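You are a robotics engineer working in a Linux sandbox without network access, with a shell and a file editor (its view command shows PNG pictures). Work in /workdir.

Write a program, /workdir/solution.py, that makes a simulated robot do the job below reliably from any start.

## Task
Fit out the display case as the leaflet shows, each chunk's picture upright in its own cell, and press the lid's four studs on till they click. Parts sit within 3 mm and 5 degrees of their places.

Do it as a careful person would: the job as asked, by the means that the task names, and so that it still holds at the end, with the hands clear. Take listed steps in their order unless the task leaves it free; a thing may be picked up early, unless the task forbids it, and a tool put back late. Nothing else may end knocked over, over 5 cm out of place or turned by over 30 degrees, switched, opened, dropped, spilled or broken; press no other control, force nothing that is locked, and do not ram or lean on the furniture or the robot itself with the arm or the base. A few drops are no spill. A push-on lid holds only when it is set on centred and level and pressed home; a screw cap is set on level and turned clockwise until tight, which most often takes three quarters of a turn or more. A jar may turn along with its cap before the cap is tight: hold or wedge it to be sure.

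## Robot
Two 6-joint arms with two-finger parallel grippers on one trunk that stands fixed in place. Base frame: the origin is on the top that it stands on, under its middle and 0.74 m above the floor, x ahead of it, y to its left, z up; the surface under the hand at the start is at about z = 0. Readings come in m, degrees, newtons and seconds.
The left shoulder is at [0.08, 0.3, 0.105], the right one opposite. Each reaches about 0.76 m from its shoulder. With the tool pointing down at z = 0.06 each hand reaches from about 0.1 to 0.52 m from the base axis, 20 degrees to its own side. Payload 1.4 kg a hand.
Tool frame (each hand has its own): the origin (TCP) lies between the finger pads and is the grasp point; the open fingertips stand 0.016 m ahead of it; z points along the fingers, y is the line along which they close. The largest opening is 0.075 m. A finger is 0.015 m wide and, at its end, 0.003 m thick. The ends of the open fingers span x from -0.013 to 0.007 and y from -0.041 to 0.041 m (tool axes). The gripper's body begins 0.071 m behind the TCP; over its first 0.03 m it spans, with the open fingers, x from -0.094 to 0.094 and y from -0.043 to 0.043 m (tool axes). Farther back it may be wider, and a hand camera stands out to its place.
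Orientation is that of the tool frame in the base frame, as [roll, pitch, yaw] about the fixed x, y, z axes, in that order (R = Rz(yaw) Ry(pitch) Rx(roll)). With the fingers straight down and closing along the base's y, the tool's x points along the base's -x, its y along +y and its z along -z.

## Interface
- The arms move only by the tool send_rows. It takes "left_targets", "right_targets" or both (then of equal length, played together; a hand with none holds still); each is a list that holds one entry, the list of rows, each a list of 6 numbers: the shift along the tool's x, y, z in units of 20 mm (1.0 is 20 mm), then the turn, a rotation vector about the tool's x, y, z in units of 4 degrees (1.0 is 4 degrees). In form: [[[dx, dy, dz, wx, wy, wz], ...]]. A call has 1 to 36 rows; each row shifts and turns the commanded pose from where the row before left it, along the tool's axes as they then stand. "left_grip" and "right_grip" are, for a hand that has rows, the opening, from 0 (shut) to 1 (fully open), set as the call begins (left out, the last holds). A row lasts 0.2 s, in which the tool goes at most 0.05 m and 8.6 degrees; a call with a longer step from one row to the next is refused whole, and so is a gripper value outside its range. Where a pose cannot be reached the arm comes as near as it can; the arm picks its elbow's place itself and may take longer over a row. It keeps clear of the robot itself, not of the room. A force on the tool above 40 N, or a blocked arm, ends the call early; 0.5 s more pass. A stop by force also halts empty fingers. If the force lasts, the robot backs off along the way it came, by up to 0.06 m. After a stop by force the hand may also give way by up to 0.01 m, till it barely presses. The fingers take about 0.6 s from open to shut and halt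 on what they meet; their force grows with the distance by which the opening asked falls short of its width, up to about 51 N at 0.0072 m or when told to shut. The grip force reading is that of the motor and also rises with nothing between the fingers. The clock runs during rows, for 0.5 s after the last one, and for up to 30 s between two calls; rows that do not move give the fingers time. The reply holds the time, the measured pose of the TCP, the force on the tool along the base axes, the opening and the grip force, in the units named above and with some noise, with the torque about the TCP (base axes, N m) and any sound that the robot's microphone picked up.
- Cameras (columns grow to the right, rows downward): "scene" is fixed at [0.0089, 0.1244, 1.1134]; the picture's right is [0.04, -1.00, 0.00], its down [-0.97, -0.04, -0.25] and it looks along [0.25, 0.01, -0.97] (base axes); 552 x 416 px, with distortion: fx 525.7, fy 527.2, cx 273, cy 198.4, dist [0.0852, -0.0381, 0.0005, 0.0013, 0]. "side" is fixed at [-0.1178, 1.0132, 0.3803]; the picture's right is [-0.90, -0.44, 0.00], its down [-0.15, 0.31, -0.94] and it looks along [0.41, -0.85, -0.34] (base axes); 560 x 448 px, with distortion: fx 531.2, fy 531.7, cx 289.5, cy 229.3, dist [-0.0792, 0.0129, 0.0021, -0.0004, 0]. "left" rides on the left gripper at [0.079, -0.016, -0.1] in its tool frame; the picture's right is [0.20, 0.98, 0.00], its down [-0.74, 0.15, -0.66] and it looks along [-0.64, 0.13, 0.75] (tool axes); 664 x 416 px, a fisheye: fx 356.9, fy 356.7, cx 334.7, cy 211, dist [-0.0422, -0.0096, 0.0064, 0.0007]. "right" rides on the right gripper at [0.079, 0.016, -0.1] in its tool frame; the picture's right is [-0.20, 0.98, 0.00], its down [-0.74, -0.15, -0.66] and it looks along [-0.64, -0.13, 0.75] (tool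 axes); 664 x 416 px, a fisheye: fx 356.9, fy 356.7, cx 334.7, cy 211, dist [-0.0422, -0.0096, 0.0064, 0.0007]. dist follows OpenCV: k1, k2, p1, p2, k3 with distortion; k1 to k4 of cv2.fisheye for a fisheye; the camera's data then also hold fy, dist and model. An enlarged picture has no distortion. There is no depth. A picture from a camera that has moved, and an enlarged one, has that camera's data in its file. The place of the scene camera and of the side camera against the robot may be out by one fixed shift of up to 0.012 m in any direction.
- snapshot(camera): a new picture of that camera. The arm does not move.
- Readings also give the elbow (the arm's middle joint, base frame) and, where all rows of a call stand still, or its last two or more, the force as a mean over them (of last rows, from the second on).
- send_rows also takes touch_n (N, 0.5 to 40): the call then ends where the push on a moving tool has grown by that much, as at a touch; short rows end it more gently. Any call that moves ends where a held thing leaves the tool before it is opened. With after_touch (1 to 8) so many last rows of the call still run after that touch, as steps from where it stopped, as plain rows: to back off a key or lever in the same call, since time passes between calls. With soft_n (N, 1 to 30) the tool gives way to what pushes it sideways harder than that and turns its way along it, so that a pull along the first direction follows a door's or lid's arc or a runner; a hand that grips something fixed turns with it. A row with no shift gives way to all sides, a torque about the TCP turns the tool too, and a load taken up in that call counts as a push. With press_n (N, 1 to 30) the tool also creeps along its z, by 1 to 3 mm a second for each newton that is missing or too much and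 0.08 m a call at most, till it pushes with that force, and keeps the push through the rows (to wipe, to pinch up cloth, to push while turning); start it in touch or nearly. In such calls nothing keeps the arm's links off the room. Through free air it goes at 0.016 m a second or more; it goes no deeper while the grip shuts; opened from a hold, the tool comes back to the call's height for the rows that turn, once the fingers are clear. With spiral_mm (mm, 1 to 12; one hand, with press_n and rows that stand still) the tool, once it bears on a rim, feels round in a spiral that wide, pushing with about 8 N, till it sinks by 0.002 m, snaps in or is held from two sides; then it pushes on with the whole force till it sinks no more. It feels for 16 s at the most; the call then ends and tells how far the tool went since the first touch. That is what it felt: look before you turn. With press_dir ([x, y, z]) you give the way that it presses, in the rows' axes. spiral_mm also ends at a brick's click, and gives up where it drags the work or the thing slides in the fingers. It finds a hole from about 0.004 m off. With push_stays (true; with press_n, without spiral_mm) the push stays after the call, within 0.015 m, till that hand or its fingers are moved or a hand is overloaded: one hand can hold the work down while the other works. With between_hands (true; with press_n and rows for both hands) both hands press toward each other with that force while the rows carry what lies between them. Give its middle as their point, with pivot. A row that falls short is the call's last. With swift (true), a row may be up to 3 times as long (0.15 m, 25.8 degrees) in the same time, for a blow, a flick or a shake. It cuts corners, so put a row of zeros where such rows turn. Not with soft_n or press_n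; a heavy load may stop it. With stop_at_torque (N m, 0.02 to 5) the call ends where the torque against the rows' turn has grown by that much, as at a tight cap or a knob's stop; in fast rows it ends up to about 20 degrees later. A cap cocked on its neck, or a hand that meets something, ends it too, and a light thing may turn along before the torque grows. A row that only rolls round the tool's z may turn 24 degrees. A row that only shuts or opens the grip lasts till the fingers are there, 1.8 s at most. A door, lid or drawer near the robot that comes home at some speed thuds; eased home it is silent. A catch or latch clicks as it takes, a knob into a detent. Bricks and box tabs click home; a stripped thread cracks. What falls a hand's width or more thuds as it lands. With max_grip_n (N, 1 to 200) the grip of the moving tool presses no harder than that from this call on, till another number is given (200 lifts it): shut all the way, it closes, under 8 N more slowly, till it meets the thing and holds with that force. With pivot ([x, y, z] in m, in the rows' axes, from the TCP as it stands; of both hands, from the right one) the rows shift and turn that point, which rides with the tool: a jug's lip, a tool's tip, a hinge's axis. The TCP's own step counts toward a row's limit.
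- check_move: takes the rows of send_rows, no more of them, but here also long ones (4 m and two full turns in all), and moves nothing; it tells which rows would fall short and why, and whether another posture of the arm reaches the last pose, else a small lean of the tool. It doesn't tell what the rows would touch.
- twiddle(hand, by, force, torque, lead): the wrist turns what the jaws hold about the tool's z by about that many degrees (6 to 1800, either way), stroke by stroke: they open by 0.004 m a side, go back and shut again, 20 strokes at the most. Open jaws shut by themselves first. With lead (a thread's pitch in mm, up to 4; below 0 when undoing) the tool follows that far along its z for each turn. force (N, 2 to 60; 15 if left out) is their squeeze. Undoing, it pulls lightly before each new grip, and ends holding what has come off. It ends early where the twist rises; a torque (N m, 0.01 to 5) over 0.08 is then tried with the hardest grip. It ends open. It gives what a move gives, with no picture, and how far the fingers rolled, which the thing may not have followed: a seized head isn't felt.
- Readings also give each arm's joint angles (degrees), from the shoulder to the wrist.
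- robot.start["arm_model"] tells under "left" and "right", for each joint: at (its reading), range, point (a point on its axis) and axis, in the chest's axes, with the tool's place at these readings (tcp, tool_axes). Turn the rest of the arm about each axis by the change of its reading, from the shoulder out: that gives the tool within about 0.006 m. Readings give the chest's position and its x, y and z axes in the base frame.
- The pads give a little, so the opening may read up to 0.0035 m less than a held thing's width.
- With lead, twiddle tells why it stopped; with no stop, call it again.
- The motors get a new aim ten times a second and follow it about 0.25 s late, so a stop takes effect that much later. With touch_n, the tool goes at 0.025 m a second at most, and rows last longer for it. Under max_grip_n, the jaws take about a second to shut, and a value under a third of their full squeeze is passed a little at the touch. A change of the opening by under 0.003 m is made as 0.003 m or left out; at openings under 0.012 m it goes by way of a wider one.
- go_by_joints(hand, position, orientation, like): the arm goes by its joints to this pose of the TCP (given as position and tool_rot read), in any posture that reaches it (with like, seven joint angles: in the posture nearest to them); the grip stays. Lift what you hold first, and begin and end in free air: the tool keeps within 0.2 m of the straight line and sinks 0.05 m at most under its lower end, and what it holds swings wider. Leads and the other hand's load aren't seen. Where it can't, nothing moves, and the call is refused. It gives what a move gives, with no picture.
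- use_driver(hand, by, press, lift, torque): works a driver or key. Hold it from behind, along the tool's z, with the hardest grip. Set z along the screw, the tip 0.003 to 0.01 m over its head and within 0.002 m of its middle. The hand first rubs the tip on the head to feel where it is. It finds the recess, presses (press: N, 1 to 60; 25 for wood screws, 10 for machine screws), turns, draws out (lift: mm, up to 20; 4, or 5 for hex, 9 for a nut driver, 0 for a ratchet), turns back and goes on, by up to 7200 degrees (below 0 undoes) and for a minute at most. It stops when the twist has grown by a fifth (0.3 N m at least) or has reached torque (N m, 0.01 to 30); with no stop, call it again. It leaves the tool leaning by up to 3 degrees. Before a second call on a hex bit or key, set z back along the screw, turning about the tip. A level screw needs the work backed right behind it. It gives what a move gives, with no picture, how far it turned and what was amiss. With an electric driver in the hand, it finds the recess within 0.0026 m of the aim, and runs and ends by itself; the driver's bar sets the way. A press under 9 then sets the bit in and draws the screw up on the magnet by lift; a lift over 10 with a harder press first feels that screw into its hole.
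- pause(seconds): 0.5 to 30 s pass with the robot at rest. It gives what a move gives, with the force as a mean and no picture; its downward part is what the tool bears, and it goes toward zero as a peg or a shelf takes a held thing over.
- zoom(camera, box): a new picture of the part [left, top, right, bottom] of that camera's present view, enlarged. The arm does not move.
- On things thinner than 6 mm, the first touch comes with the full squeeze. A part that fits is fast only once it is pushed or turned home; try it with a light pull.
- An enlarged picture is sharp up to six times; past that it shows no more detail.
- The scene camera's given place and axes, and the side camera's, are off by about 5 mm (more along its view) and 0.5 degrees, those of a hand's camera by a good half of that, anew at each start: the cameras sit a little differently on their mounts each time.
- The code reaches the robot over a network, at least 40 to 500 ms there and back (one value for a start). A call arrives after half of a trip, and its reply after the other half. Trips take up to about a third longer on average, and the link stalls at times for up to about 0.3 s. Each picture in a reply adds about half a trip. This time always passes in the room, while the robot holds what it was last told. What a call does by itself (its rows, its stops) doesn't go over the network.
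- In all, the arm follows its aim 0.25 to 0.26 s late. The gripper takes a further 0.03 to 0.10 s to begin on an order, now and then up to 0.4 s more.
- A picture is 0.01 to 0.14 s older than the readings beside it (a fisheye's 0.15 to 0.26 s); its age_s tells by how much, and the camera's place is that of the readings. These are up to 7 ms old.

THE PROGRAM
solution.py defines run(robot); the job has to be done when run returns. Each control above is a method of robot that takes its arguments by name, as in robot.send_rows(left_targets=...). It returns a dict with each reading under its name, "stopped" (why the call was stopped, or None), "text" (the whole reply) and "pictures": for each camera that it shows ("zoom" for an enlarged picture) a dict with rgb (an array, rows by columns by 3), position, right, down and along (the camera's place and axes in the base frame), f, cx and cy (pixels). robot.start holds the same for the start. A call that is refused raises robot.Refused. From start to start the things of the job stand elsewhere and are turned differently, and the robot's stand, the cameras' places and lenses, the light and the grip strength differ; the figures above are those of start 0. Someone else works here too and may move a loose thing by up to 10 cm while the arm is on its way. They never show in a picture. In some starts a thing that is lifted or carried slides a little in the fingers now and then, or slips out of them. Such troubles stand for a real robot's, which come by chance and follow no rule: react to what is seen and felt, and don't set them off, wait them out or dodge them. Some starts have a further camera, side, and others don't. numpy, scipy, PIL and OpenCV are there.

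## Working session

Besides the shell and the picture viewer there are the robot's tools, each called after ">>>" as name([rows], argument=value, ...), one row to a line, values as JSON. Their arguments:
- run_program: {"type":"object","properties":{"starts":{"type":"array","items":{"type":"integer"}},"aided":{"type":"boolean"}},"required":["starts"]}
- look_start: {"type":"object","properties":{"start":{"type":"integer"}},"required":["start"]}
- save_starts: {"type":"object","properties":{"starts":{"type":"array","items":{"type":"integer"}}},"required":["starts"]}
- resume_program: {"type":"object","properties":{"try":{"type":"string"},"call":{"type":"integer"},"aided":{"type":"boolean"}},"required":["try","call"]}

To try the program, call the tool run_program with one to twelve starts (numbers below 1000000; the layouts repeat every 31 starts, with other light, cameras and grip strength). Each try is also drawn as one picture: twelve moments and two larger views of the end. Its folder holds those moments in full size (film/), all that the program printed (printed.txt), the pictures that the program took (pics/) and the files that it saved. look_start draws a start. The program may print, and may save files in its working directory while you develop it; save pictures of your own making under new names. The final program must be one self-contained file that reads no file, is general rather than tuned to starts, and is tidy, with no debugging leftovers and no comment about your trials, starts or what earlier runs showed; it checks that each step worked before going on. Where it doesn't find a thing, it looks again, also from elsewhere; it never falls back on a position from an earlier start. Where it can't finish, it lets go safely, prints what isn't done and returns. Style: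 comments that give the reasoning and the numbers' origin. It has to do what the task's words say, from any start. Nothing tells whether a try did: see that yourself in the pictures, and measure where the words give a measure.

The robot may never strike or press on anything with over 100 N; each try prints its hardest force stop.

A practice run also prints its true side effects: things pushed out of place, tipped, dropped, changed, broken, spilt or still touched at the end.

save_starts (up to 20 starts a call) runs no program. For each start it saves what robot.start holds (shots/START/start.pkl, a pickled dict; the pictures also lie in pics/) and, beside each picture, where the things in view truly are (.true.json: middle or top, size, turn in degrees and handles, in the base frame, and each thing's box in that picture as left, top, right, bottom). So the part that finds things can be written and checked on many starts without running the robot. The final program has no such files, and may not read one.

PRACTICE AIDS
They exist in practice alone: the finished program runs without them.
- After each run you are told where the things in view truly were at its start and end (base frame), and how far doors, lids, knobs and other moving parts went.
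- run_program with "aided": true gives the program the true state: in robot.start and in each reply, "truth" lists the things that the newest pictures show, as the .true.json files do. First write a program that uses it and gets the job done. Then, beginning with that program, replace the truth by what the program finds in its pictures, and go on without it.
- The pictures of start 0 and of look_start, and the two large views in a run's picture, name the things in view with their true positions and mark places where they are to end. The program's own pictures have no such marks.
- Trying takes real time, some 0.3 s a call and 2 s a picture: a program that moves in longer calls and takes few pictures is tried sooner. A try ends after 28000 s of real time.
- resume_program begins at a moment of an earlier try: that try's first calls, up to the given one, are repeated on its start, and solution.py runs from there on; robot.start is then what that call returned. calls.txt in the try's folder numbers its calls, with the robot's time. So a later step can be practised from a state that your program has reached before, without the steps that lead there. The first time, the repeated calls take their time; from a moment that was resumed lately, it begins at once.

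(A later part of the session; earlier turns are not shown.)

```bash
cd /workdir && wc -l src/*.py && cat src/10_geom.py src/20_picture.py src/30_shapes.py
```

```text
    99 src/10_geom.py
    80 src/20_picture.py
   206 src/30_shapes.py
   250 src/40_models.py
   158 src/45_find.py
    55 src/50_kin.py
    70 src/55_hand.py
    89 src/60_belief.py
   197 src/65_arm.py
   373 src/70_room.py
    94 src/80_parts.py
   509 src/90_job.py
  2180 total
import contextlib
import copy
import functools
import itertools

import cv2
import numpy as np
from scipy.optimize import least_squares, linear_sum_assignment
from scipy.spatial import ConvexHull

MM = 0.001
DEG = np.pi / 180
UP = np.array([0.0, 0.0, 1.0])


# ---------------------------------------------------------------- poses
# A pose is a 4 x 4 matrix; a small change of one is six numbers, shift then turn.

def turn(vector):
    return cv2.Rodrigues(np.asarray(vector, float))[0]


def turn_vector(R):
    return cv2.Rodrigues(np.ascontiguousarray(R))[0].ravel()


def pose(place=(0, 0, 0), R=None):
    T = np.eye(4)
    T[:3, 3] = place
    if R is not None:
        T[:3, :3] = R
    return T


def standing(x, y, yaw=0.0, z=0.0):
    """Pose of an upright thing."""
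    return pose((x, y, z), turn(UP * yaw))


def yaw_of(T):
    return np.arctan2(T[1, 0], T[0, 0])


def lean_of(T):
    return np.arccos(np.clip(T[2, 2], -1, 1))


def wrap(angle):
    return (angle + np.pi) % (2 * np.pi) - np.pi


def inverse(T):
    return pose(-T[:3, :3].T @ T[:3, 3], T[:3, :3].T)


def carry(T, points):
    return np.asarray(points, float) @ T[:3, :3].T + T[:3, 3]


def shifted(T, by):
    return pose(T[:3, 3] + by, T[:3, :3])


def nudge(six):
    return pose(six[:3], turn(six[3:]))


def as_six(T):
    return np.r_[T[:3, 3], turn_vector(T[:3, :3])]


def apart(A, B):
    """Shift and turn, in the outer frame, that take pose A to pose B."""
    return np.r_[B[:3, 3] - A[:3, 3], turn_vector(B[:3, :3] @ A[:3, :3].T)]


def advanced(T, six):
    return pose(T[:3, 3] + six[:3], turn(six[3:]) @ T[:3, :3])


def adjoint(T):
    """Takes a small change in T's own frame to the same change in the outer frame."""
    R = T[:3, :3]
    return np.block([[R, np.cross(T[:3, 3], R.T).T], [np.zeros((3, 3)), R]])


def spread(shift, angle):
    """Covariance of a pose from its standard deviations (one or three of each kind)."""
    return np.diag(np.r_[np.ones(3) * shift, np.ones(3) * angle] ** 2)


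def unit(v):
    return v / (np.linalg.norm(v, axis=-1, keepdims=True) + 1e-12)


def length(v):
    return float(np.linalg.norm(v))


# ---------------------------------------------------------------- pictures

def tint(rgb):
    """Log red/green, log blue/green and log brightness: the light shifts these, but
    leaves the step between two neighbouring materials nearly the same."""
    v = np.log(np.maximum(rgb, 0) + 6.0)
    return np.stack([v[..., 0] - v[..., 1], v[..., 2] - v[..., 1], np.log(rgb.mean(-1) + 6.0)], -1)


class Picture:
    """A picture with its lens. Points are in the camera's frame; T is the camera's pose."""

    def __init__(self, data, camera=None):
        self.camera, self.shows_arms = camera, True
        self.rgb = cv2.GaussianBlur(data["rgb"].astype(np.float32), (0, 0), 0.7)
        self.height, self.width = self.rgb.shape[:2]
        self.focal = np.array([data["f"], data.get("fy", data["f"])])
        self.centre = np.array([data["cx"], data["cy"]]) - 0.5      # given from the first pixel's corner
        self.model, self.dist = data.get("model"), data.get("dist")
        u, _, v = np.linalg.svd(np.c_[data["right"], data["down"], data["along"]])
        self.T = pose(data["position"], u @ v)

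    def _bend(self, t):
        k, t2 = self.dist, t * t
        return 1 + t2 * (k[0] + t2 * (k[1] + t2 * (k[2] + t2 * k[3])))

    def _distort(self, ab):
        k, a, b = self.dist, ab[..., 0], ab[..., 1]
        r2 = np.minimum(a * a + b * b, 2.2)         # the polynomial folds back far outside the picture
        s = 1 + r2 * (k[0] + r2 * (k[1] + r2 * k[4]))
        return np.stack([a * s + 2 * k[2] * a * b + k[3] * (r2 + 2 * a * a),
                         b * s + k[2] * (r2 + 2 * b * b) + 2 * k[3] * a * b], -1)

    def project(self, X):
        X = np.asarray(X, float)
        if self.model == "fisheye":
            r = np.hypot(X[..., 0], X[..., 1]) + 1e-12
            t = np.arctan2(r, X[..., 2])
            ab = X[..., :2] * (t * self._bend(t) / r)[..., None]
        else:
            ab = X[..., :2] / np.maximum(X[..., 2:], 1e-3)
            if self.model == "radial":
                ab = self._distort(ab)
        return ab * self.focal + self.centre

    def rays(self, uv):
        seen = (np.asarray(uv, float) - self.centre) / self.focal
        if self.model == "fisheye":
            t = r = np.linalg.norm(seen, axis=-1, keepdims=True) + 1e-12
            for _ in range(5):
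                t = r / self._bend(t)
            return np.concatenate([seen / r * np.sin(t), np.cos(t)], -1)
        ab = seen
        if self.model == "radial":
            for _ in range(6):
                ab = ab + seen - self._distort(ab)
        return unit(np.concatenate([ab, np.ones_like(ab[..., :1])], -1))

    def pixel(self, points):
        """Where points of the room appear."""
        return self.project(carry(inverse(self.T), points))

    def on_level(self, uv, z):
        """The points of the room at height z that appear at these pixels."""
        d = self.rays(uv) @ self.T[:3, :3].T
        return self.T[:3, 3] + d * (z - self.T[2, 3]) / np.minimum(d[..., 2:], -1e-3)

    def inside(self, uv, margin=4):
        ok = ((uv >= margin) & (uv <= np.array([self.width, self.height]) - 1 - margin)).all(-1)
        if self.model == "fisheye":                 # its corners are black
            ok &= np.linalg.norm(uv - self.centre, axis=-1) < 0.535 * self.width - margin
        return ok

    def sample(self, uv, image=None):
        grid = np.clip(uv, -1e4, 1e4).astype(np.float32).reshape(len(uv), -1, 2)
        image = self.rgb if image is None else image
        values = cv2.remap(image, grid, None, cv2.INTER_LINEAR, borderMode=cv2.BORDER_REPLICATE)
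        return values.reshape(uv.shape[:-1] + image.shape[2:])


# ---------------------------------------------------------------- shapes and their fit to pictures

# Typical tint() of each material, sampled from enlarged pictures. Edges next to HIDING are not used.
MAT, WALNUT, FELT, PINE, BEECH, BRASS, PAPER, SLOT, STONE, HIDING = range(10)
TINTS = np.array([[-0.24, -0.27, 4.35], [0.42, -0.28, 4.05], [0.14, -0.20, 5.00], [0.30, -0.46, 4.70],
                  [0.42, -0.45, 4.35], [0.10, -0.80, 4.20], [0.12, -0.08, 5.15], [0.42, -0.28, 3.75],
                  [0.14, -0.12, 4.90], [0.05, 0.05, 3.90]])
# Behind the lid's sheet all is a dull grey, from which only the mat and the wood's top faces differ, by this much.
HAZY = np.zeros_like(TINTS)
HAZY[[MAT, WALNUT, PINE]] = [-0.07, -0.02, 0.1], [0.08, -0.02, 0.0], [0.1, -0.12, 0.2]


def block(x, y, z):
    return np.array(list(itertools.product(x, y, z)), float)


def line(a, b, pitch=3 * MM):
    """Points along an edge, each with the edge's direction (n x 6)."""
    a, b = np.asarray(a, float), np.asarray(b, float)
    n = max(2, round(length(b - a) / pitch))
    return np.c_[a + np.outer((np.arange(n) + 0.5) / n, b - a), np.tile(unit(b - a), (n, 1))]


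def loop(corners, pitch=3 * MM):
    return np.vstack([line(a, b, pitch) for a, b in zip(corners, np.roll(corners, -1, 0))])


def rectangle(half_x, half_y, z):
    return np.array([[half_x, half_y, z], [-half_x, half_y, z], [-half_x, -half_y, z], [half_x, -half_y, z]])


class Shape:
    """Convex pieces, each given as (corner points, material), and points along the edges.
    berth is how much further than from other things the arms stay away from it."""

    smear = 0.5         # pixels by which blur and gloss may make it look larger or smaller
    roughness = 0.12 * MM       # how far its true edges may lie from mine

    def __init__(self, pieces, edges=(), berth=0.0):
        self.berth = berth
        faces = [np.unique(ConvexHull(points).equations.round(7), axis=0) for points, _ in pieces]
        most = max(map(len, faces))
        self.faces = np.array([np.vstack([f] + [f[:1]] * (most - len(f))) for f in faces])
        self.materials = np.array([[material] * most for _, material in pieces])
        self.corners = np.vstack([points for points, _ in pieces])
        self.low, self.high = self.corners.min(0), self.corners.max(0)
        self.middle, self.radius = (self.low + self.high) / 2, length(self.high - self.low) / 2
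        self.edges = np.vstack(edges) if len(edges) else np.zeros((0, 6))

    def cast(self, T, rays):
        """Distance, material and face normal that rays from the camera meet; T is the shape's pose there."""
        normals = self.faces[..., :3]
        outside = (normals @ inverse(T)[:3, 3] + self.faces[..., 3])[..., None].astype(np.float32)
        slope = normals.astype(np.float32) @ (rays @ T[:3, :3]).T.astype(np.float32)
        at = -outside / np.where(slope == 0, 1e-12, slope)
        entering = np.where(slope < 0, at, -np.inf)
        enter, leave = entering.max(1), np.where(slope >= 0, at, np.inf).min(1)
        enter = np.where((enter < leave) & (enter > 0), enter, np.inf)
        piece, ray = enter.argmin(0), np.arange(len(rays))
        face = entering[piece, :, ray].argmax(1)
        return enter[piece, ray], self.materials[piece, face], normals[piece, face] @ T[:3, :3].T

    def clearance(self, T, points):
        """A lower bound of each point's distance from the shape at pose T."""
        local = carry(inverse(T), points)
        distance = np.maximum(self.low - local, local - self.high).max(-1)
        near = distance < 0.07
        distance[near] = (self.faces[..., :3] @ local[near].T + self.faces[..., 3:]).max(1).min(0)
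        return distance

    def outline(self, picture, T, others):
        """Edge points that show in the picture: places, pixel normals, and the step in tint across each."""
        X, uv, normal = edge_pixels(picture, T, self.edges)
        keep = picture.inside(uv)
        edges, X, uv, normal = self.edges[keep], X[keep], uv[keep], normal[keep]
        scene = [(self, T)] + list(others)
        distance = np.linalg.norm(X, axis=1)
        _, materials, faces = map(np.array, zip(*(cast(scene, picture.rays(uv + side * normal)) for side in (-1.5, 1.5))))
        step = tint_step(materials, (materials != MAT) & (faces @ picture.T[2, :3] < 0.3), behind_sheet(others, X))
        keep = (cast(scene, unit(X))[0] > distance - 1.5 * MM) & (materials != HIDING).all(0) & step.any(1)
        return edges[keep, :3], normal[keep], step[keep]

    def fit(self, picture, guess, cov, others):
        return fit_edges(picture, self, guess, cov, others)


def cast(scene, rays):
    """What rays meet first among (shape, pose) pairs; the mat where they meet nothing."""
    distance, material, normal = np.full(len(rays), np.inf), np.full(len(rays), MAT), np.zeros((len(rays), 3))
    for shape, T in scene:
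        middle = carry(T, shape.middle)
        passing = np.flatnonzero(middle @ middle - np.maximum(rays @ middle, 0) ** 2 < shape.radius ** 2)
        if len(passing):
            d, m, n = shape.cast(T, rays[passing])
            nearer = d < distance[passing]
            met = passing[nearer]
            distance[met], material[met], normal[met] = d[nearer], m[nearer], n[nearer]
    return distance, material, normal


def behind_sheet(scene, X):
    hazy = np.zeros(len(X), bool)
    for shape, T in scene:
        if shape is LID:
            hazy = Shape.cast(LID, T, unit(X))[0] < np.linalg.norm(X, axis=1) - MM
    return hazy


def tint_step(materials, upright, hazy):
    """From the first of two faces to the second. An upright face is darker, and takes on the colour of its neighbour."""
    clear = np.diff(TINTS[materials] - upright[..., None] * [0, 0, 0.3], axis=0)[0]
    clear[upright.any(0), :2] *= 0.55
    clear[:, 2] = np.clip(clear[:, 2], -0.7, 0.7)
    return np.where(hazy[:, None], np.diff(HAZY[materials] * ~upright[..., None], axis=0)[0], clear)


def edge_pixels(picture, T, edges):
    X = carry(T, edges[:, :3])
    uv = picture.project(X)
    along = unit(picture.project(carry(T, edges[:, :3] + 1e-4 * edges[:, 3:6])) - uv)
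    return X, uv, np.c_[-along[:, 1], along[:, 0]]


def find_steps(picture, uv, normal, step, reach, strip=2):
    """Along each normal, the places (pixels) where the colour changes, and how well each change
    matches the expected step in tint. Where the step is given as zero, any step in brightness counts."""
    s = np.arange(-reach - 4.0, reach + 5.0)
    along = np.c_[-normal[:, 1], normal[:, 0]]
    track = uv[:, None] + s[:, None] * normal[:, None]
    profile = np.mean([picture.sample(track + k * along[:, None]) for k in range(-strip, strip + 1)], 0)
    slope = np.linalg.norm(profile[:, 2:] - profile[:, :-2], axis=2)
    before, here, after = slope[:, 2:-4], slope[:, 3:-3], slope[:, 4:-2]
    offset = s[4:-4] + np.clip(0.5 * (after - before) / np.maximum(2 * here - before - after, 1e-3), -0.5, 0.5)
    beside = tint((profile[:, :-2] + profile[:, 1:-1] + profile[:, 2:]) / 3)
    change = np.clip(beside[:, 6:] - beside[:, :-6], [-1, -1, -0.5], [1, 1, 0.5])
    trust = 1 / np.array([0.08, 0.14, 0.45]) ** 2       # shade changes brightness most, red/green least
    size = (step ** 2 * trust).sum(1, keepdims=True)
    match = np.clip((change * (step * trust)[:, None]).sum(2) / np.maximum(size, 1e-9) / 0.7, 0, 1) ** 2
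    match = np.where(size > 0, match, np.clip(np.abs(change[..., 2]) / 0.2, 0, 1) ** 2)
    match[~step[:, :2].any(1)] *= 0.5                   # a step in brightness alone may be a shadow's
    strongest = cv2.dilate(here, np.ones((1, 7), np.uint8))
    peak = (here > before) & (here >= after) & (here > 0.5 * strongest) & picture.inside(track[:, 4:-4], 2)
    weight = match * peak
    best = np.argsort(-weight, axis=1)[:, :6]
    return np.take_along_axis(offset, best, 1), np.take_along_axis(weight, best, 1)


class Fit:
    """A shape's pose in a camera's frame, its covariance (own frame), what the picture alone
    tells (information, and pull away from the guess), and the share of edge points that were found."""

    def __init__(self, T, cov, information=None, pull=None, share=0.0, count=0):
        self.T, self.cov, self.information, self.pull = T, cov, information, pull
        self.share, self.count = share, count


def fit_edges(picture, shape, guess, cov, others=lambda T: (), rounds=4):
    """Move a shape from a guessed pose (with covariance) until its edges lie on the picture's edges.
    others(T) lists the (shape, pose) pairs around it."""
    prior, T, open_cov = np.linalg.inv(cov), guess, cov
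    trials = np.random.default_rng(0).standard_normal((3000, 6))
    for stage in range(rounds):
        X, normal, step = shape.outline(picture, T, others(T))
        if len(X) < 8:
            return Fit(guess, cov)
        uv = picture.project(carry(T, X))
        gradient = np.stack([((picture.project(carry(T, X + 1e-5 * e)) - uv) * normal).sum(1) / 1e-5 for e in np.eye(3)], 1)
        J = np.c_[gradient, np.cross(X, gradient)]
        width = np.sqrt(((J @ open_cov) * J).sum(1))
        offset, weight = find_steps(picture, uv, normal, step, int(np.clip(3 * width.max(), 5 if stage > 1 else 9, 70)))
        floor = np.maximum(0.6, shape.roughness * np.linalg.norm(gradient, axis=1))
        base = as_six(inverse(guess) @ T)
        x = np.zeros(6)
        if stage == 0 and np.median(width) > 1.5:
            x = search_edges(J, offset, weight, trials @ np.linalg.cholesky(cov).T, width, prior)
        for blur in (6, 4, 3, 2, 1.5, 1.2, 1, 1)[min(2 * stage, 4):]:
            sigma = (floor * blur)[:, None]
            miss = offset - (J @ x)[:, None]
            p = weight * np.exp(-0.5 * (miss / sigma) ** 2)
            sure = p.sum(1) / (p.sum(1) + 0.12)
            target = (p * offset).sum(1) / (p.sum(1) + 1e-12)
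            Jw = J * (sure / sigma[:, 0] ** 2)[:, None] * min(0.5, 30 / len(J))     # neighbours share their errors
            information = Jw.T @ J
            x = np.linalg.solve(information + prior, Jw.T @ target - prior @ base)
        T = T @ nudge(x)
        open_cov = np.linalg.inv(information + prior)
    found = np.minimum((weight * (np.abs(miss) < 2 * sigma)).sum(1) / 0.25, 1)
    return Fit(T, open_cov, information, (information + prior) @ as_six(inverse(guess) @ T),
               found.mean(), found.sum())


def search_edges(J, offset, weight, trials, width, prior):
    """Coarse to fine, the change of pose among many trials that brings most edge points near a step."""
    some = slice(None, None, max(1, len(J) // 200))
    J, offset, weight, width = J[some], offset[some], weight[some], width[some]
    grid, rows = np.arange(-80, 81), np.arange(len(J))
    best = np.zeros((1, 6))
    for scale in (1.3, 0.45, 0.18, 0.07):
        sigma = np.maximum(1.2, 0.25 * scale * width)[:, None, None]
        table = (weight[..., None] * np.exp(-0.5 * ((offset[..., None] - grid) / sigma) ** 2)).max(1)
        x = np.vstack([best, best[np.arange(len(trials)) % len(best)] + scale * trials])
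        score = table[rows, np.clip(np.rint(x @ J.T).astype(int), -80, 80) + 80].mean(1)
        best = x[np.argsort(0.002 * ((x @ prior) * x).sum(1) - score)[:20]]
    return best[0]
```

```bash
cd /workdir && cat src/40_models.py src/45_find.py
```

```text
# ---------------------------------------------------------------- the things of the job
# Sizes are measured from enlarged pictures. Each thing's origin lies under its middle.
# The case's x runs along its length, and its nameplate faces -y.

RIM, FLOOR, PIN_TOP = 35.5 * MM, 7.5 * MM, 47 * MM
PINS = rectangle(139.5 * MM, 65.5 * MM, RIM)
CELL_PITCH, ROW_PITCH = 68 * MM, 62 * MM
SLOT_SIDES = (-71.4, -64.6, -3.4, 3.4, 64.6, 71.4)      # mm; the same for the case's slots and the long divider's notches
DIVIDER_HEIGHT, CHUNK_HEIGHT, LID_THICKNESS = 28 * MM, 19 * MM, 3 * MM
RACK_SEATS = [pose((0, -32 * MM * k, 4.5 * MM)) for k in range(4)]      # the long divider's first


def box(x, y, z):
    """Corners of a block given in millimetres."""
    return block(x, y, z) * MM


def circle(radius, z, n=24):
    angles = np.arange(n) * 2 * np.pi / n
    return np.c_[radius * np.cos(angles), radius * np.sin(angles), np.full(n, z)]


def with_dividers(pieces, edges, dividers):
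    """One shape of these pieces and edges and of the dividers, as (shape, seat) pairs, that stand in them."""
    return Shape(pieces + [(carry(seat, shape.corners), PINE) for shape, seat in dividers],
                 edges + [np.c_[carry(seat, shape.edges[:, :3]), shape.edges[:, 3:] @ seat[:3, :3].T] for shape, seat in dividers])


def case_shape(dividers):
    ends = (-133, *SLOT_SIDES, 133)
    pieces = [(box(x, (59 * s, 64 * s), (0, 35.5)), WALNUT) for x in zip(ends[::2], ends[1::2]) for s in (-1, 1)]
    pieces += [(box((-146, 146), (64 * s, 72 * s), (0, 35.5)), WALNUT) for s in (-1, 1)]
    pieces += [(box((133 * s, 146 * s), (-72, 72), (0, 35.5)), WALNUT) for s in (-1, 1)]
    pieces += [(box((-133, 133), (-64, 64), (0, 7.5)), FELT)]
    pieces += [(box((-1.1, 1.1), (-1.1, 1.1), (0, 11)) + pin, HIDING) for pin in PINS]
    outlines = [(0.146, 0.072, RIM), (0.146, 0.072, 0), (0.1331, 0.0591, RIM), (0.1331, 0.0591, FLOOR)]
    edges = [loop(rectangle(*sizes)) for sizes in outlines]
    # A hand that holds the long divider sees neither end of the case, so the slots must tell where along it it is.
    for x, s in itertools.product(SLOT_SIDES, (-1, 1)):
        edges += [line(*box((x,), (59 * s, 64 * s), (35.5,)), 1.5 * MM), line(*box((x,), (59 * s,), (15, 35.5)), 5 * MM)]
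    shape = with_dividers(pieces, edges, dividers)
    shape.materials[:8][shape.faces[:8, :, 0] != 0] = SLOT
    return shape


def divider_shape(*ends):
    """A slat whose top edge runs between these pairs of ends (mm), with notches from one pair to the next."""
    foot = rectangle(ends[-1] * MM, 3 * MM, 0)
    tops = [(rectangle((b - a) / 2, 3, 0) + [(a + b) / 2, 0, 0]) * MM + DIVIDER_HEIGHT * UP for a, b in zip(ends[::2], ends[1::2])]
    edges = [line(corner, corner + DIVIDER_HEIGHT * UP, 2 * MM) for corner in foot]
    edges += [line(corners[k - 1], corners[k], 3 * MM if k % 2 else 1.2 * MM) for corners in [foot] + tops for k in range(4)]
    pieces = [np.vstack([top, top * [1, 1, 0]]) for top in tops] + [np.vstack([foot, foot + DIVIDER_HEIGHT / 2 * UP])]
    return Shape([(points, PINE) for points in pieces], edges)


def flat_divider_shape(notched_edge, *ends):
    """A slat as it shows when it lies flat, with notches cut half way in from the edge at that height (mm)."""
    teeth = list(zip(ends[::2], ends[1::2]))
    profile = [corner for a, b in teeth for corner in ((a, 14), (a, notched_edge), (b, notched_edge), (b, 14))]
    profile += [(ends[-1], 28 - notched_edge), (ends[0], 28 - notched_edge)]
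    faces = [np.insert(profile, 1, y, axis=1) * MM for y in (-3, 3)]
    edges = [line(a, b, 4 * MM if a[2] == b[2] else 1.2 * MM) for face in faces for a, b in zip(face, np.roll(face, 1, 0))]
    pieces = [box(tooth, (-3, 3), (0, 28)) for tooth in teeth] + [box((ends[0], ends[-1]), (-3, 3), (14, 28 - notched_edge))]
    return Shape([(points, PINE) for points in pieces], edges)


def rack_shape(dividers):
    foot = rectangle(0.055, 0.062, 0) - [0, 0.048, 0]
    top = foot + UP * 0.012
    return with_dividers([(np.vstack([foot, top]), BEECH)], [loop(foot), loop(top)], dividers)


class Turned(Shape):
    """A part that is round about its z, from (radius, height) pairs in millimetres."""

    def __init__(self, profile, material=BRASS, roughness=Shape.roughness):
        rings = [circle(r * MM, z * MM) for r, z in profile]
        super().__init__([(np.vstack(rings), material)], [loop(corners)[::2] for corners in rings], berth=3 * MM)
        self.material, self.roughness = material, roughness

    def outline(self, picture, T, others):
        uv = picture.project(carry(T, self.corners))
        around = cv2.convexHull(uv.astype(np.float32), returnPoints=False).ravel()
        edges = loop(self.corners[around], 1.5 * MM)
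        X, at, normal = edge_pixels(picture, T, edges)
        normal *= np.sign(((at - uv.mean(0)) * normal).sum(1, keepdims=True))
        distance, behind, _ = cast(others, picture.rays(at + 1.5 * normal))
        keep = picture.inside(at) & (distance > np.linalg.norm(X, axis=1) - 3 * MM) & (behind != HIDING)
        keep &= ~behind_sheet(others, X)
        found = edges[keep, :3], normal[keep], 0.7 * (TINTS[behind[keep]] - TINTS[self.material])    # its rim mirrors what is around
        # In a close-up, the rings where its slope changes show well inside that outline.
        X, at, normal = edge_pixels(picture, T, self.edges)
        keep = np.array([cv2.pointPolygonTest(np.float32(uv[around]), point, True) > 14 for point in at.tolist()])
        keep &= picture.inside(at) & (cast([(self, T)] + list(others), unit(X))[0] > np.linalg.norm(X, axis=1) - 0.5 * MM)
        return tuple(map(np.vstack, zip(found, (self.edges[keep, :3], normal[keep], 0 * X[keep]))))


class Lid(Shape):
    """The clear sheet with its knob. The sheet hides nothing; it makes what lies behind it paler and bluer."""

    HAZE = np.array([0.06, 0.15, 0.10])

    def __init__(self):
        self.knob = Turned([(8, 3), (10.8, 11), (10.8, 23)])
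        super().__init__([(box((-149, 149), (-75, 75), (0, 3)), MAT), (box((-9, 9), (-9, 9), (3, 23)), BRASS)],
                         [loop(rectangle(0.149, 0.075, LID_THICKNESS))])

    def cast(self, T, rays):
        return self.knob.cast(T, rays)

    def outline(self, picture, T, others):
        edges, outward = self.edges.copy(), np.cross(self.edges[:, 3:], UP)
        edges[((inverse(T)[:3, 3] - edges[:, :3]) * outward).sum(1) > 0, 2] = 0     # near sides end at their foot
        X, uv, normal = edge_pixels(picture, T, edges)
        out = picture.project(carry(T, edges[:, :3] + MM * outward)) - uv
        normal *= -np.sign((out * normal).sum(1, keepdims=True))
        distance, behind, _ = cast([(self, T)] + list(others), unit(X))
        keep = picture.inside(uv) & (distance > np.linalg.norm(X, axis=1)) & (behind == MAT)
        for side in -4, 4:
            keep &= cast(others, picture.rays(uv + side * normal))[1] == MAT
        sheet = edges[keep, :3], normal[keep], np.tile(self.HAZE, (keep.sum(), 1))
        return tuple(map(np.vstack, zip(sheet, self.knob.outline(picture, T, others))))


def ring(n, radii):
    angles, r = np.arange(n) * 2 * np.pi / n, np.resize(radii, n)
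    return np.c_[r * np.sin(angles), 1.8 + r * np.cos(angles)]


def mirrored(half):
    return np.vstack([half, np.array(half)[::-1] * [-1, 1]])


# Each chunk's paint and the outline of its symbol (mm; +y is up in its picture), in the
# leaflet's order: back row from left to right, then front row, as seen from the nameplate.
CHUNKS = {
    "red": ((185, 45, 35), mirrored([(0, 6.2), (1.3, 9.1), (5, 10.3), (8.4, 8.8), (9.9, 5.4), (8.3, 1.6),
                                     (1.7, -4.4), (0, -7)])),
    "yellow": ((205, 160, 28), ring(22, [9.4, 6])),
    "blue": ((40, 72, 140), mirrored([(0, 8.1), (2.5, 1.2), (3.9, 1.2), (6.3, 8.7), (8.4, 2.2), (9.7, 0.4),
                                      (9.6, -4.5)])),
    "pink": ((225, 125, 145), ring(32, [8.6])),
    "green": ((42, 103, 42), ring(50, [9.7, 9.4, 8.8, 7.7, 6.4, 5, 6.4, 7.7, 8.8, 9.4])),
    "black": ((52, 43, 42), [(3.9, 11), (-6.5, 0.4), (-0.6, 0.2), (-3.5, -7.5), (6.8, 3.8), (1.1, 4)]),
    "orange": ((190, 90, 22), mirrored([(0, 11.4), (8, 2.4), (3.2, 2.6), (3.5, -7.3)])),
    "purple": ((100, 45, 118), ring(10, [9.7, 4.4])),
}


class Chunk(Shape):
    """A lump of stone. Its outline is irregular, so it is known by the picture on its flat top."""

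    HALF, FINE = 15, 10         # the drawing reaches 15 mm each way, with 10 pixels to the millimetre
    smear = 0.1

    def __init__(self, colour):
        super().__init__([(np.vstack([circle(MM, z, 12) * [18, 16, 1] for z in (0, CHUNK_HEIGHT)]), HIDING)],
                         berth=3 * MM)
        self.colour, (paint, symbol) = colour, CHUNKS[colour]
        white, dark, n = (210, 185, 165), (42, 34, 30), 2 * self.HALF * self.FINE
        image = np.full((n, n, 3), paint, np.uint8)

        def draw(points, fill, pen):
            corners = [np.int32((np.array(points) * self.FINE + n / 2 - 0.5) * 16)]
            cv2.fillPoly(image, corners, fill, cv2.LINE_AA, 4)
            if pen:
                cv2.polylines(image, corners, True, dark, pen, cv2.LINE_AA, 4)

        draw(symbol, white, 8)
        if colour in ("yellow", "green"):
            draw(ring(24, 3.2), CHUNKS["orange" if colour == "yellow" else "yellow"][0], 8)
        if colour == "pink":
            for end in ring(8, 8.6)[[0, 3, 4, 5]]:
                draw([end, (0, 1.8)], dark, 11)
        draw(rectangle(7, 0.7, 0)[:, :2] - [0, 10.6], dark if colour in ("yellow", "pink", "orange") else white, 0)
        self.image = image.astype(np.float32)

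    def drawing(self, xy, blur):
        """The picture's log colours at points of the top, as a camera sees them that blurs by so much."""
        image = np.log(cv2.GaussianBlur(self.image, (0, 0), blur / MM * self.FINE) + 10)
        at = ((xy[..., :2] / MM + self.HALF) * self.FINE - 0.5).astype(np.float32)
        return cv2.remap(image, at.reshape(len(at), -1, 2), None, cv2.INTER_LINEAR,
                         borderMode=cv2.BORDER_REPLICATE).reshape(xy.shape[:-1] + (3,))

    def blur_in(self, picture, T):
        return 0.35 * MM + 0.9 * length(T[:3, 3]) / picture.focal[0]

    def search(self, picture, T, reach, turns):
        """The pose in the plane of T, within reach of it and at one of these turns, that matches best."""
        pitch, half = 0.7 * MM, 17
        view = level_grid(half + int(reach / pitch) + 1, pitch, CHUNK_HEIGHT)
        seen = unshaded(np.log(picture.sample(picture.project(carry(T, view))) + 10))
        drawn = self.drawing(level_grid(half, pitch, 0) @ about(2, turns)[:, None], self.blur_in(picture, T))
        scores = np.array([cv2.matchTemplate(seen, unshaded(one), cv2.TM_CCOEFF_NORMED) for one in drawn])
        k, row, column = np.unravel_index(scores.argmax(), scores.shape)
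        return T @ standing(*view[row + half, column + half, :2], turns[k]), scores.max()

    def fit(self, picture, guess, cov, others):
        """Gauss-Newton on the colours of the top, allowing for the light's colour and for soft shadows."""
        prior = np.linalg.inv(cov)
        X = level_grid(26, 0.5 * MM, CHUNK_HEIGHT).reshape(-1, 3)
        X = X[np.hypot(X[:, 0], X[:, 1]) < 13.5 * MM]
        sd = np.sqrt(np.diag(cov))
        steps = min(int(3 * sd[5] / (6 * DEG)) + 1, 30)
        T, _ = self.search(picture, guess, min(3 * length(sd[:3]), 0.05), np.arange(-steps, steps + 1) * 6 * DEG)
        there = carry(T, X)
        shows = picture.inside(picture.project(there))
        shows &= cast(others(T), unit(there))[0] > np.linalg.norm(there, axis=1)
        pixels = len(np.unique(picture.project(there[shows]).round(), axis=0))
        if shows.mean() < 0.45 or pixels < 150:     # with less, too many things look alike
            return Fit(guess, cov)
        X = X[shows]
        drawn = self.drawing(X, self.blur_in(picture, T))
        shade = np.linalg.qr(np.array([X[:, 0] ** i * X[:, 1] ** j for i in range(4) for j in range(4 - i)]).T)[0]
        colours, image = np.linalg.qr(np.c_[shade, drawn])[0], np.log(picture.rgb + 10)
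        for _ in range(10):
            seen = picture.sample(picture.project(carry(T, X)), image)
            slope = np.stack([picture.sample(picture.project(carry(T, X + e)), image) -
                              picture.sample(picture.project(carry(T, X - e)), image) for e in 0.2 * MM * np.eye(3)], 2)
            J = np.concatenate([slope, np.cross(X[:, None], slope)], 2).reshape(len(X), 18) / (0.4 * MM)
            J = (J - colours @ (colours.T @ J)).reshape(-1, 6)
            miss = (seen - colours @ (colours.T @ seen)).ravel()
            # Chips in the paint count little; about 60 neighbouring values share one error.
            Jw = J / (60 * (miss.var() + 0.3 * miss ** 2) + 1e-6)[:, None]
            information = Jw.T @ J
            T = T @ nudge(-np.linalg.solve(information + prior, Jw.T @ miss + prior @ as_six(inverse(guess) @ T)))
        alike = np.dot(*(unit((v - shade @ (shade.T @ v)).ravel()) for v in (seen, drawn)))
        return Fit(T, np.linalg.inv(information + prior), information,
                   (information + prior) @ as_six(inverse(guess) @ T), max(alike, 0) ** 2, len(X))


def unshaded(image):
    return image - cv2.GaussianBlur(image.mean(2), (0, 0), 4, borderType=cv2.BORDER_REPLICATE)[..., None]


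def level_grid(half, pitch, z):
    steps = np.arange(-half, half + 1) * pitch
    return np.stack(np.broadcast_arrays(steps[None], steps[:, None], z), -1)


LID = Lid()
LONG_DIVIDER, SHORT_DIVIDER = divider_shape(-137.5, *SLOT_SIDES, 137.5), divider_shape(-63.5, 63.5)
STUD, PIN = Turned([(8, 0), (8, 13), (5, 16)]), Turned([(2.5, 0), (2.5, 10), (1.7, 11.5)])
LUMP = Turned([(16.5, 0), (16.5, 19)], STONE, 1.3 * MM)        # a chunk whose picture does not show
# The leaflet is a tent 0.42 m wide whose 0.3 m face leans back at 59 degrees; origin mid-foot, facing -x.
LEAFLET = Shape([(np.array([[x, y, z] for y in (-0.21, 0.21) for x, z in ((0, 0), (0.155, 0.257), (0.2, 0))]), PAPER)],
                [line((0, -0.21, 0), (0, 0.21, 0))] + [line((0, y, 0), (0.062, y, 0.103)) for y in (-0.21, 0.21)],
                berth=6 * MM)


# ---------------------------------------------------------------- finding things anywhere in a picture

TABLE = np.array([[-0.08, -0.85], [0.8, 0.9]])      # corners of all that the arms could reach


def mosaic(whole, tiles, scale=2.6):
    """One sharp picture from enlarged parts of a camera's view, each exposed like the whole view."""
    result = copy.copy(whole)
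    result.model, result.width, result.height = None, int(whole.width * scale), int(whole.height * scale)
    result.focal, result.centre = whole.focal * scale * 0.96, (whole.centre + 0.5) * scale - 0.5
    pixels = np.stack(np.meshgrid(np.arange(result.width), np.arange(result.height)), -1)
    uv = whole.project(result.rays(pixels))
    result.rgb = whole.sample(uv) * whole.inside(uv, 0)[..., None]
    for tile in tiles:
        corners = result.project(tile.rays([[2, 2], [tile.width - 2, tile.height - 2]]))
        (left, top), (right, bottom) = np.maximum(corners, 0).astype(int)
        part = slice(top, bottom), slice(left, right)
        sharp = tile.sample(tile.project(result.rays(pixels[part])))
        result.rgb[part] = sharp * np.median((result.rgb[part] + 1) / (sharp + 1), (0, 1))
    return result


def from_above(picture, z, pitch, area=TABLE):
    """A grid of points at height z, their tints with the picture's colour cast taken out, and which show."""
    x, y = (np.arange(low, high, pitch) for low, high in area.T)
    points = np.stack(np.broadcast_arrays(x[:, None], y[None], z), -1)
    uv = picture.pixel(points)
    some = tint(picture.rgb[::8, ::8]).reshape(-1, 3)
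    greenest = some[np.argsort(np.abs(some[:, :2] - TINTS[MAT, :2] + 0.1).sum(1))[:len(some) // 4]]
    tints, shows = tint(picture.sample(uv)) - np.median(greenest, 0), picture.inside(uv)
    # The light also changes from place to place; the mat round about tells how.
    weight = likeness(tints, 0, (0.07, 0.1, 0.6)) * shows
    sums = cv2.blur(np.dstack([tints * weight[..., None], weight]), (int(0.15 / pitch),) * 2)
    return points, tints - sums[..., :3] / (sums[..., 3:] + 0.03) + TINTS[MAT], shows


def likeness(tints, to, leeway):
    return np.exp(-0.5 * (((tints - to) / leeway) ** 2).sum(-1))


def mat_like(tints):
    return np.clip((-0.04 - tints[..., 0]) / 0.1, 0, 1) * (np.abs(tints[..., 1] - TINTS[MAT, 1]) < 0.3)


def not_mat(tints):
    return 1 - likeness(tints, TINTS[MAT], (0.11, 0.17, 0.9))


def wood_like(tints):
    return np.clip((tints[..., 0] - 0.08) / 0.15, 0, 1) * np.clip((-0.1 - tints[..., 1]) / 0.12, 0, 1)


def brass_like(tints):
    return np.clip((-0.38 - tints[..., 1]) / 0.25, 0, 1) * (np.abs(tints[..., 0] - 0.15) < 0.35)


def pale(tints):
    return np.clip((tints[..., 2] - 4.5) / 0.3, 0, 1) * np.clip((tints[..., 0] + 0.18) / 0.06, 0, 1)


def within(x, y, half_x, half_y):
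    return (np.abs(x) < half_x) & (np.abs(y) < half_y)


def between(r, inner, outer):
    return (r >= inner) & (r < outer)


# A stencil lists what a thing looks like from above: (a test of the tint, a region in mm, its weight).

def case_stencil(x, y):
    rim = within(x, y, 146, 72) & ~within(x, y, 133, 59)
    return [(wood_like, rim, 0.5), (not_mat, rim, 0.6), (pale, rim, -0.5), (pale, within(x, y, 125, 50), 0.3),
            (not_mat, within(x, y, 165, 90) & ~within(x, y, 150, 76), -0.5)]


def rack_stencil(x, y):
    tops = within(x, y, 137, 3.5) | (within(x, (y + 16) % 32 - 16, 63, 3.5) & between(y, -112, 0))
    around = within(x, y + 48, 165, 90) & ~within(x, y, 142, 10) & ~within(x, y + 48, 70, 66)
    return [(wood_like, tops, 0.7), (wood_like, within(x, y + 48, 52, 58), 0.3), (wood_like, around, -0.7)]


def leaflet_stencil(x, y):
    beside = within(x, np.abs(y) - 230, 10, 14)
    return [(pale, within(x - 8, y, 6, 208), 1.0), (pale, within(x + 12, y, 10, 215), -1.0), (pale, beside, -0.7),
            (mat_like, within(x + 12, y, 10, 215), 0.3), (mat_like, within(x - 45, y, 35, 120), -1.0)]


def brass_stencil(x, y):
    r = np.hypot(x, y)
    around = between(r, 16, 22)
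    return [(brass_like, r < 9, 0.6), (not_mat, r < 7, 0.4), (brass_like, around, -0.5), (not_mat, around, -0.4)]


def chunk_stencil(x, y):
    r = np.hypot(x, y)
    return [(not_mat, r < 15, 1.0), (mat_like, r < 6, -0.3), (not_mat, between(r, 22, 27), -0.8)]


def sweep(picture, stencil, z, half, pitch, yaws=(0.0,), area=TABLE):
    """Slide and turn a stencil (reaching half metres each way) over the view from above.
    Gives the poses where it fits at all, the best first."""
    points, tints, shows = from_above(picture, z, pitch, area)
    flat = level_grid(int(half / pitch), pitch / MM, 0).transpose(1, 0, 2)
    layers, best, best_yaw = {}, np.full(shows.shape, -9.0, np.float32), np.zeros(shows.shape)
    for yaw in yaws:
        x, y, _ = np.moveaxis(flat @ about(2, yaw), -1, 0)
        score = 0
        for test, region, weight in stencil(x, y):
            if test not in layers:
                layers[test] = (test(tints) * shows).astype(np.float32)
            score = score + cv2.filter2D(layers[test], -1, region * weight / region.sum(), borderType=cv2.BORDER_CONSTANT)
        best_yaw[score > best] = yaw
        best = np.maximum(best, score)
    apart_by = np.ones((2 * int(min(half / 2, 0.03) / pitch) + 1,) * 2, np.uint8)
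    peaks = (best == cv2.dilate(best, apart_by)) & (best > 0.2)
    return [standing(*points[peaks][k, :2], best_yaw[peaks][k]) for k in np.argsort(-best[peaks])[:80]]


@functools.lru_cache(2)
def chunks_in(picture, *area):
    """For each lump of the right size, the best first: how well which chunk's picture matches, where and at what turn."""
    chunks, found = [Chunk(colour) for colour in CHUNKS], []
    for lump in sweep(picture, chunk_stencil, CHUNK_HEIGHT / 2, 0.027, 3 * MM, area=np.reshape(area, (2, 2)))[:40]:
        matches = [chunk.search(picture, inverse(picture.T) @ lump, 0.013, np.arange(0, 360, 12) * DEG) for chunk in chunks]
        k = np.argmax([score for _, score in matches])
        T, score = matches[k]
        if score > 0.65:
            found.append((score, chunks[k].colour, picture.project(carry(T, CHUNK_HEIGHT * UP)), yaw_of(picture.T @ T)))
    return sorted(found, key=lambda one: -one[0])


def lid_yaw(picture, knob):
    """The turn about the knob at which the sheet's outline shows the most haze, and how much that is."""
    points, tints, shows = from_above(picture, LID_THICKNESS, 1.5 * MM, knob[:2] + np.array([[-0.19], [0.19]]))
    plain = shows & (likeness(tints, TINTS[MAT] + Lid.HAZE, (0.14, 0.3, 0.7)) > 0.4)
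    haze = np.where(plain, tints @ [0.7, 1.0, 0.3], np.nan)
    yaws = np.arange(180) * DEG
    outward = np.cross(LID.edges[:, 3:], UP)

    def along_outline(beyond):
        at = (LID.edges[:, :3] + beyond * outward) @ about(2, -yaws) + knob - points[0, 0]
        return haze[tuple(np.moveaxis(np.rint(at[..., :2] / (1.5 * MM)).astype(int), -1, 0))]

    steps = np.mean([along_outline(-d * MM) - along_outline(d * MM) for d in (4, 6, 8)], 0)
    score = np.nansum(np.clip(steps, -0.06, 0.06), 1) / (np.isfinite(steps).sum(1) + 60) / 0.06
    return yaws[score.argmax()], score.max()


def mat_bounds(picture):
    """How far the mat is seen to reach: [[least x, least y], [most x, most y]]."""
    points, tints, shows = from_above(picture, 0, 4 * MM)
    mat = shows & (likeness(tints, TINTS[MAT], (0.06, 0.06, 0.3)) > 0.4)
    seen = points[cv2.morphologyEx(np.uint8(mat), cv2.MORPH_OPEN, np.ones((9, 9))) > 0][:, :2]
    feet = [0, -0.43]           # where its edge is hidden, it at least reaches past the right arm's foot plate
    return np.array([np.minimum(np.percentile(seen, 0.3, 0), feet), np.percentile(seen, 99.7, 0)])
```

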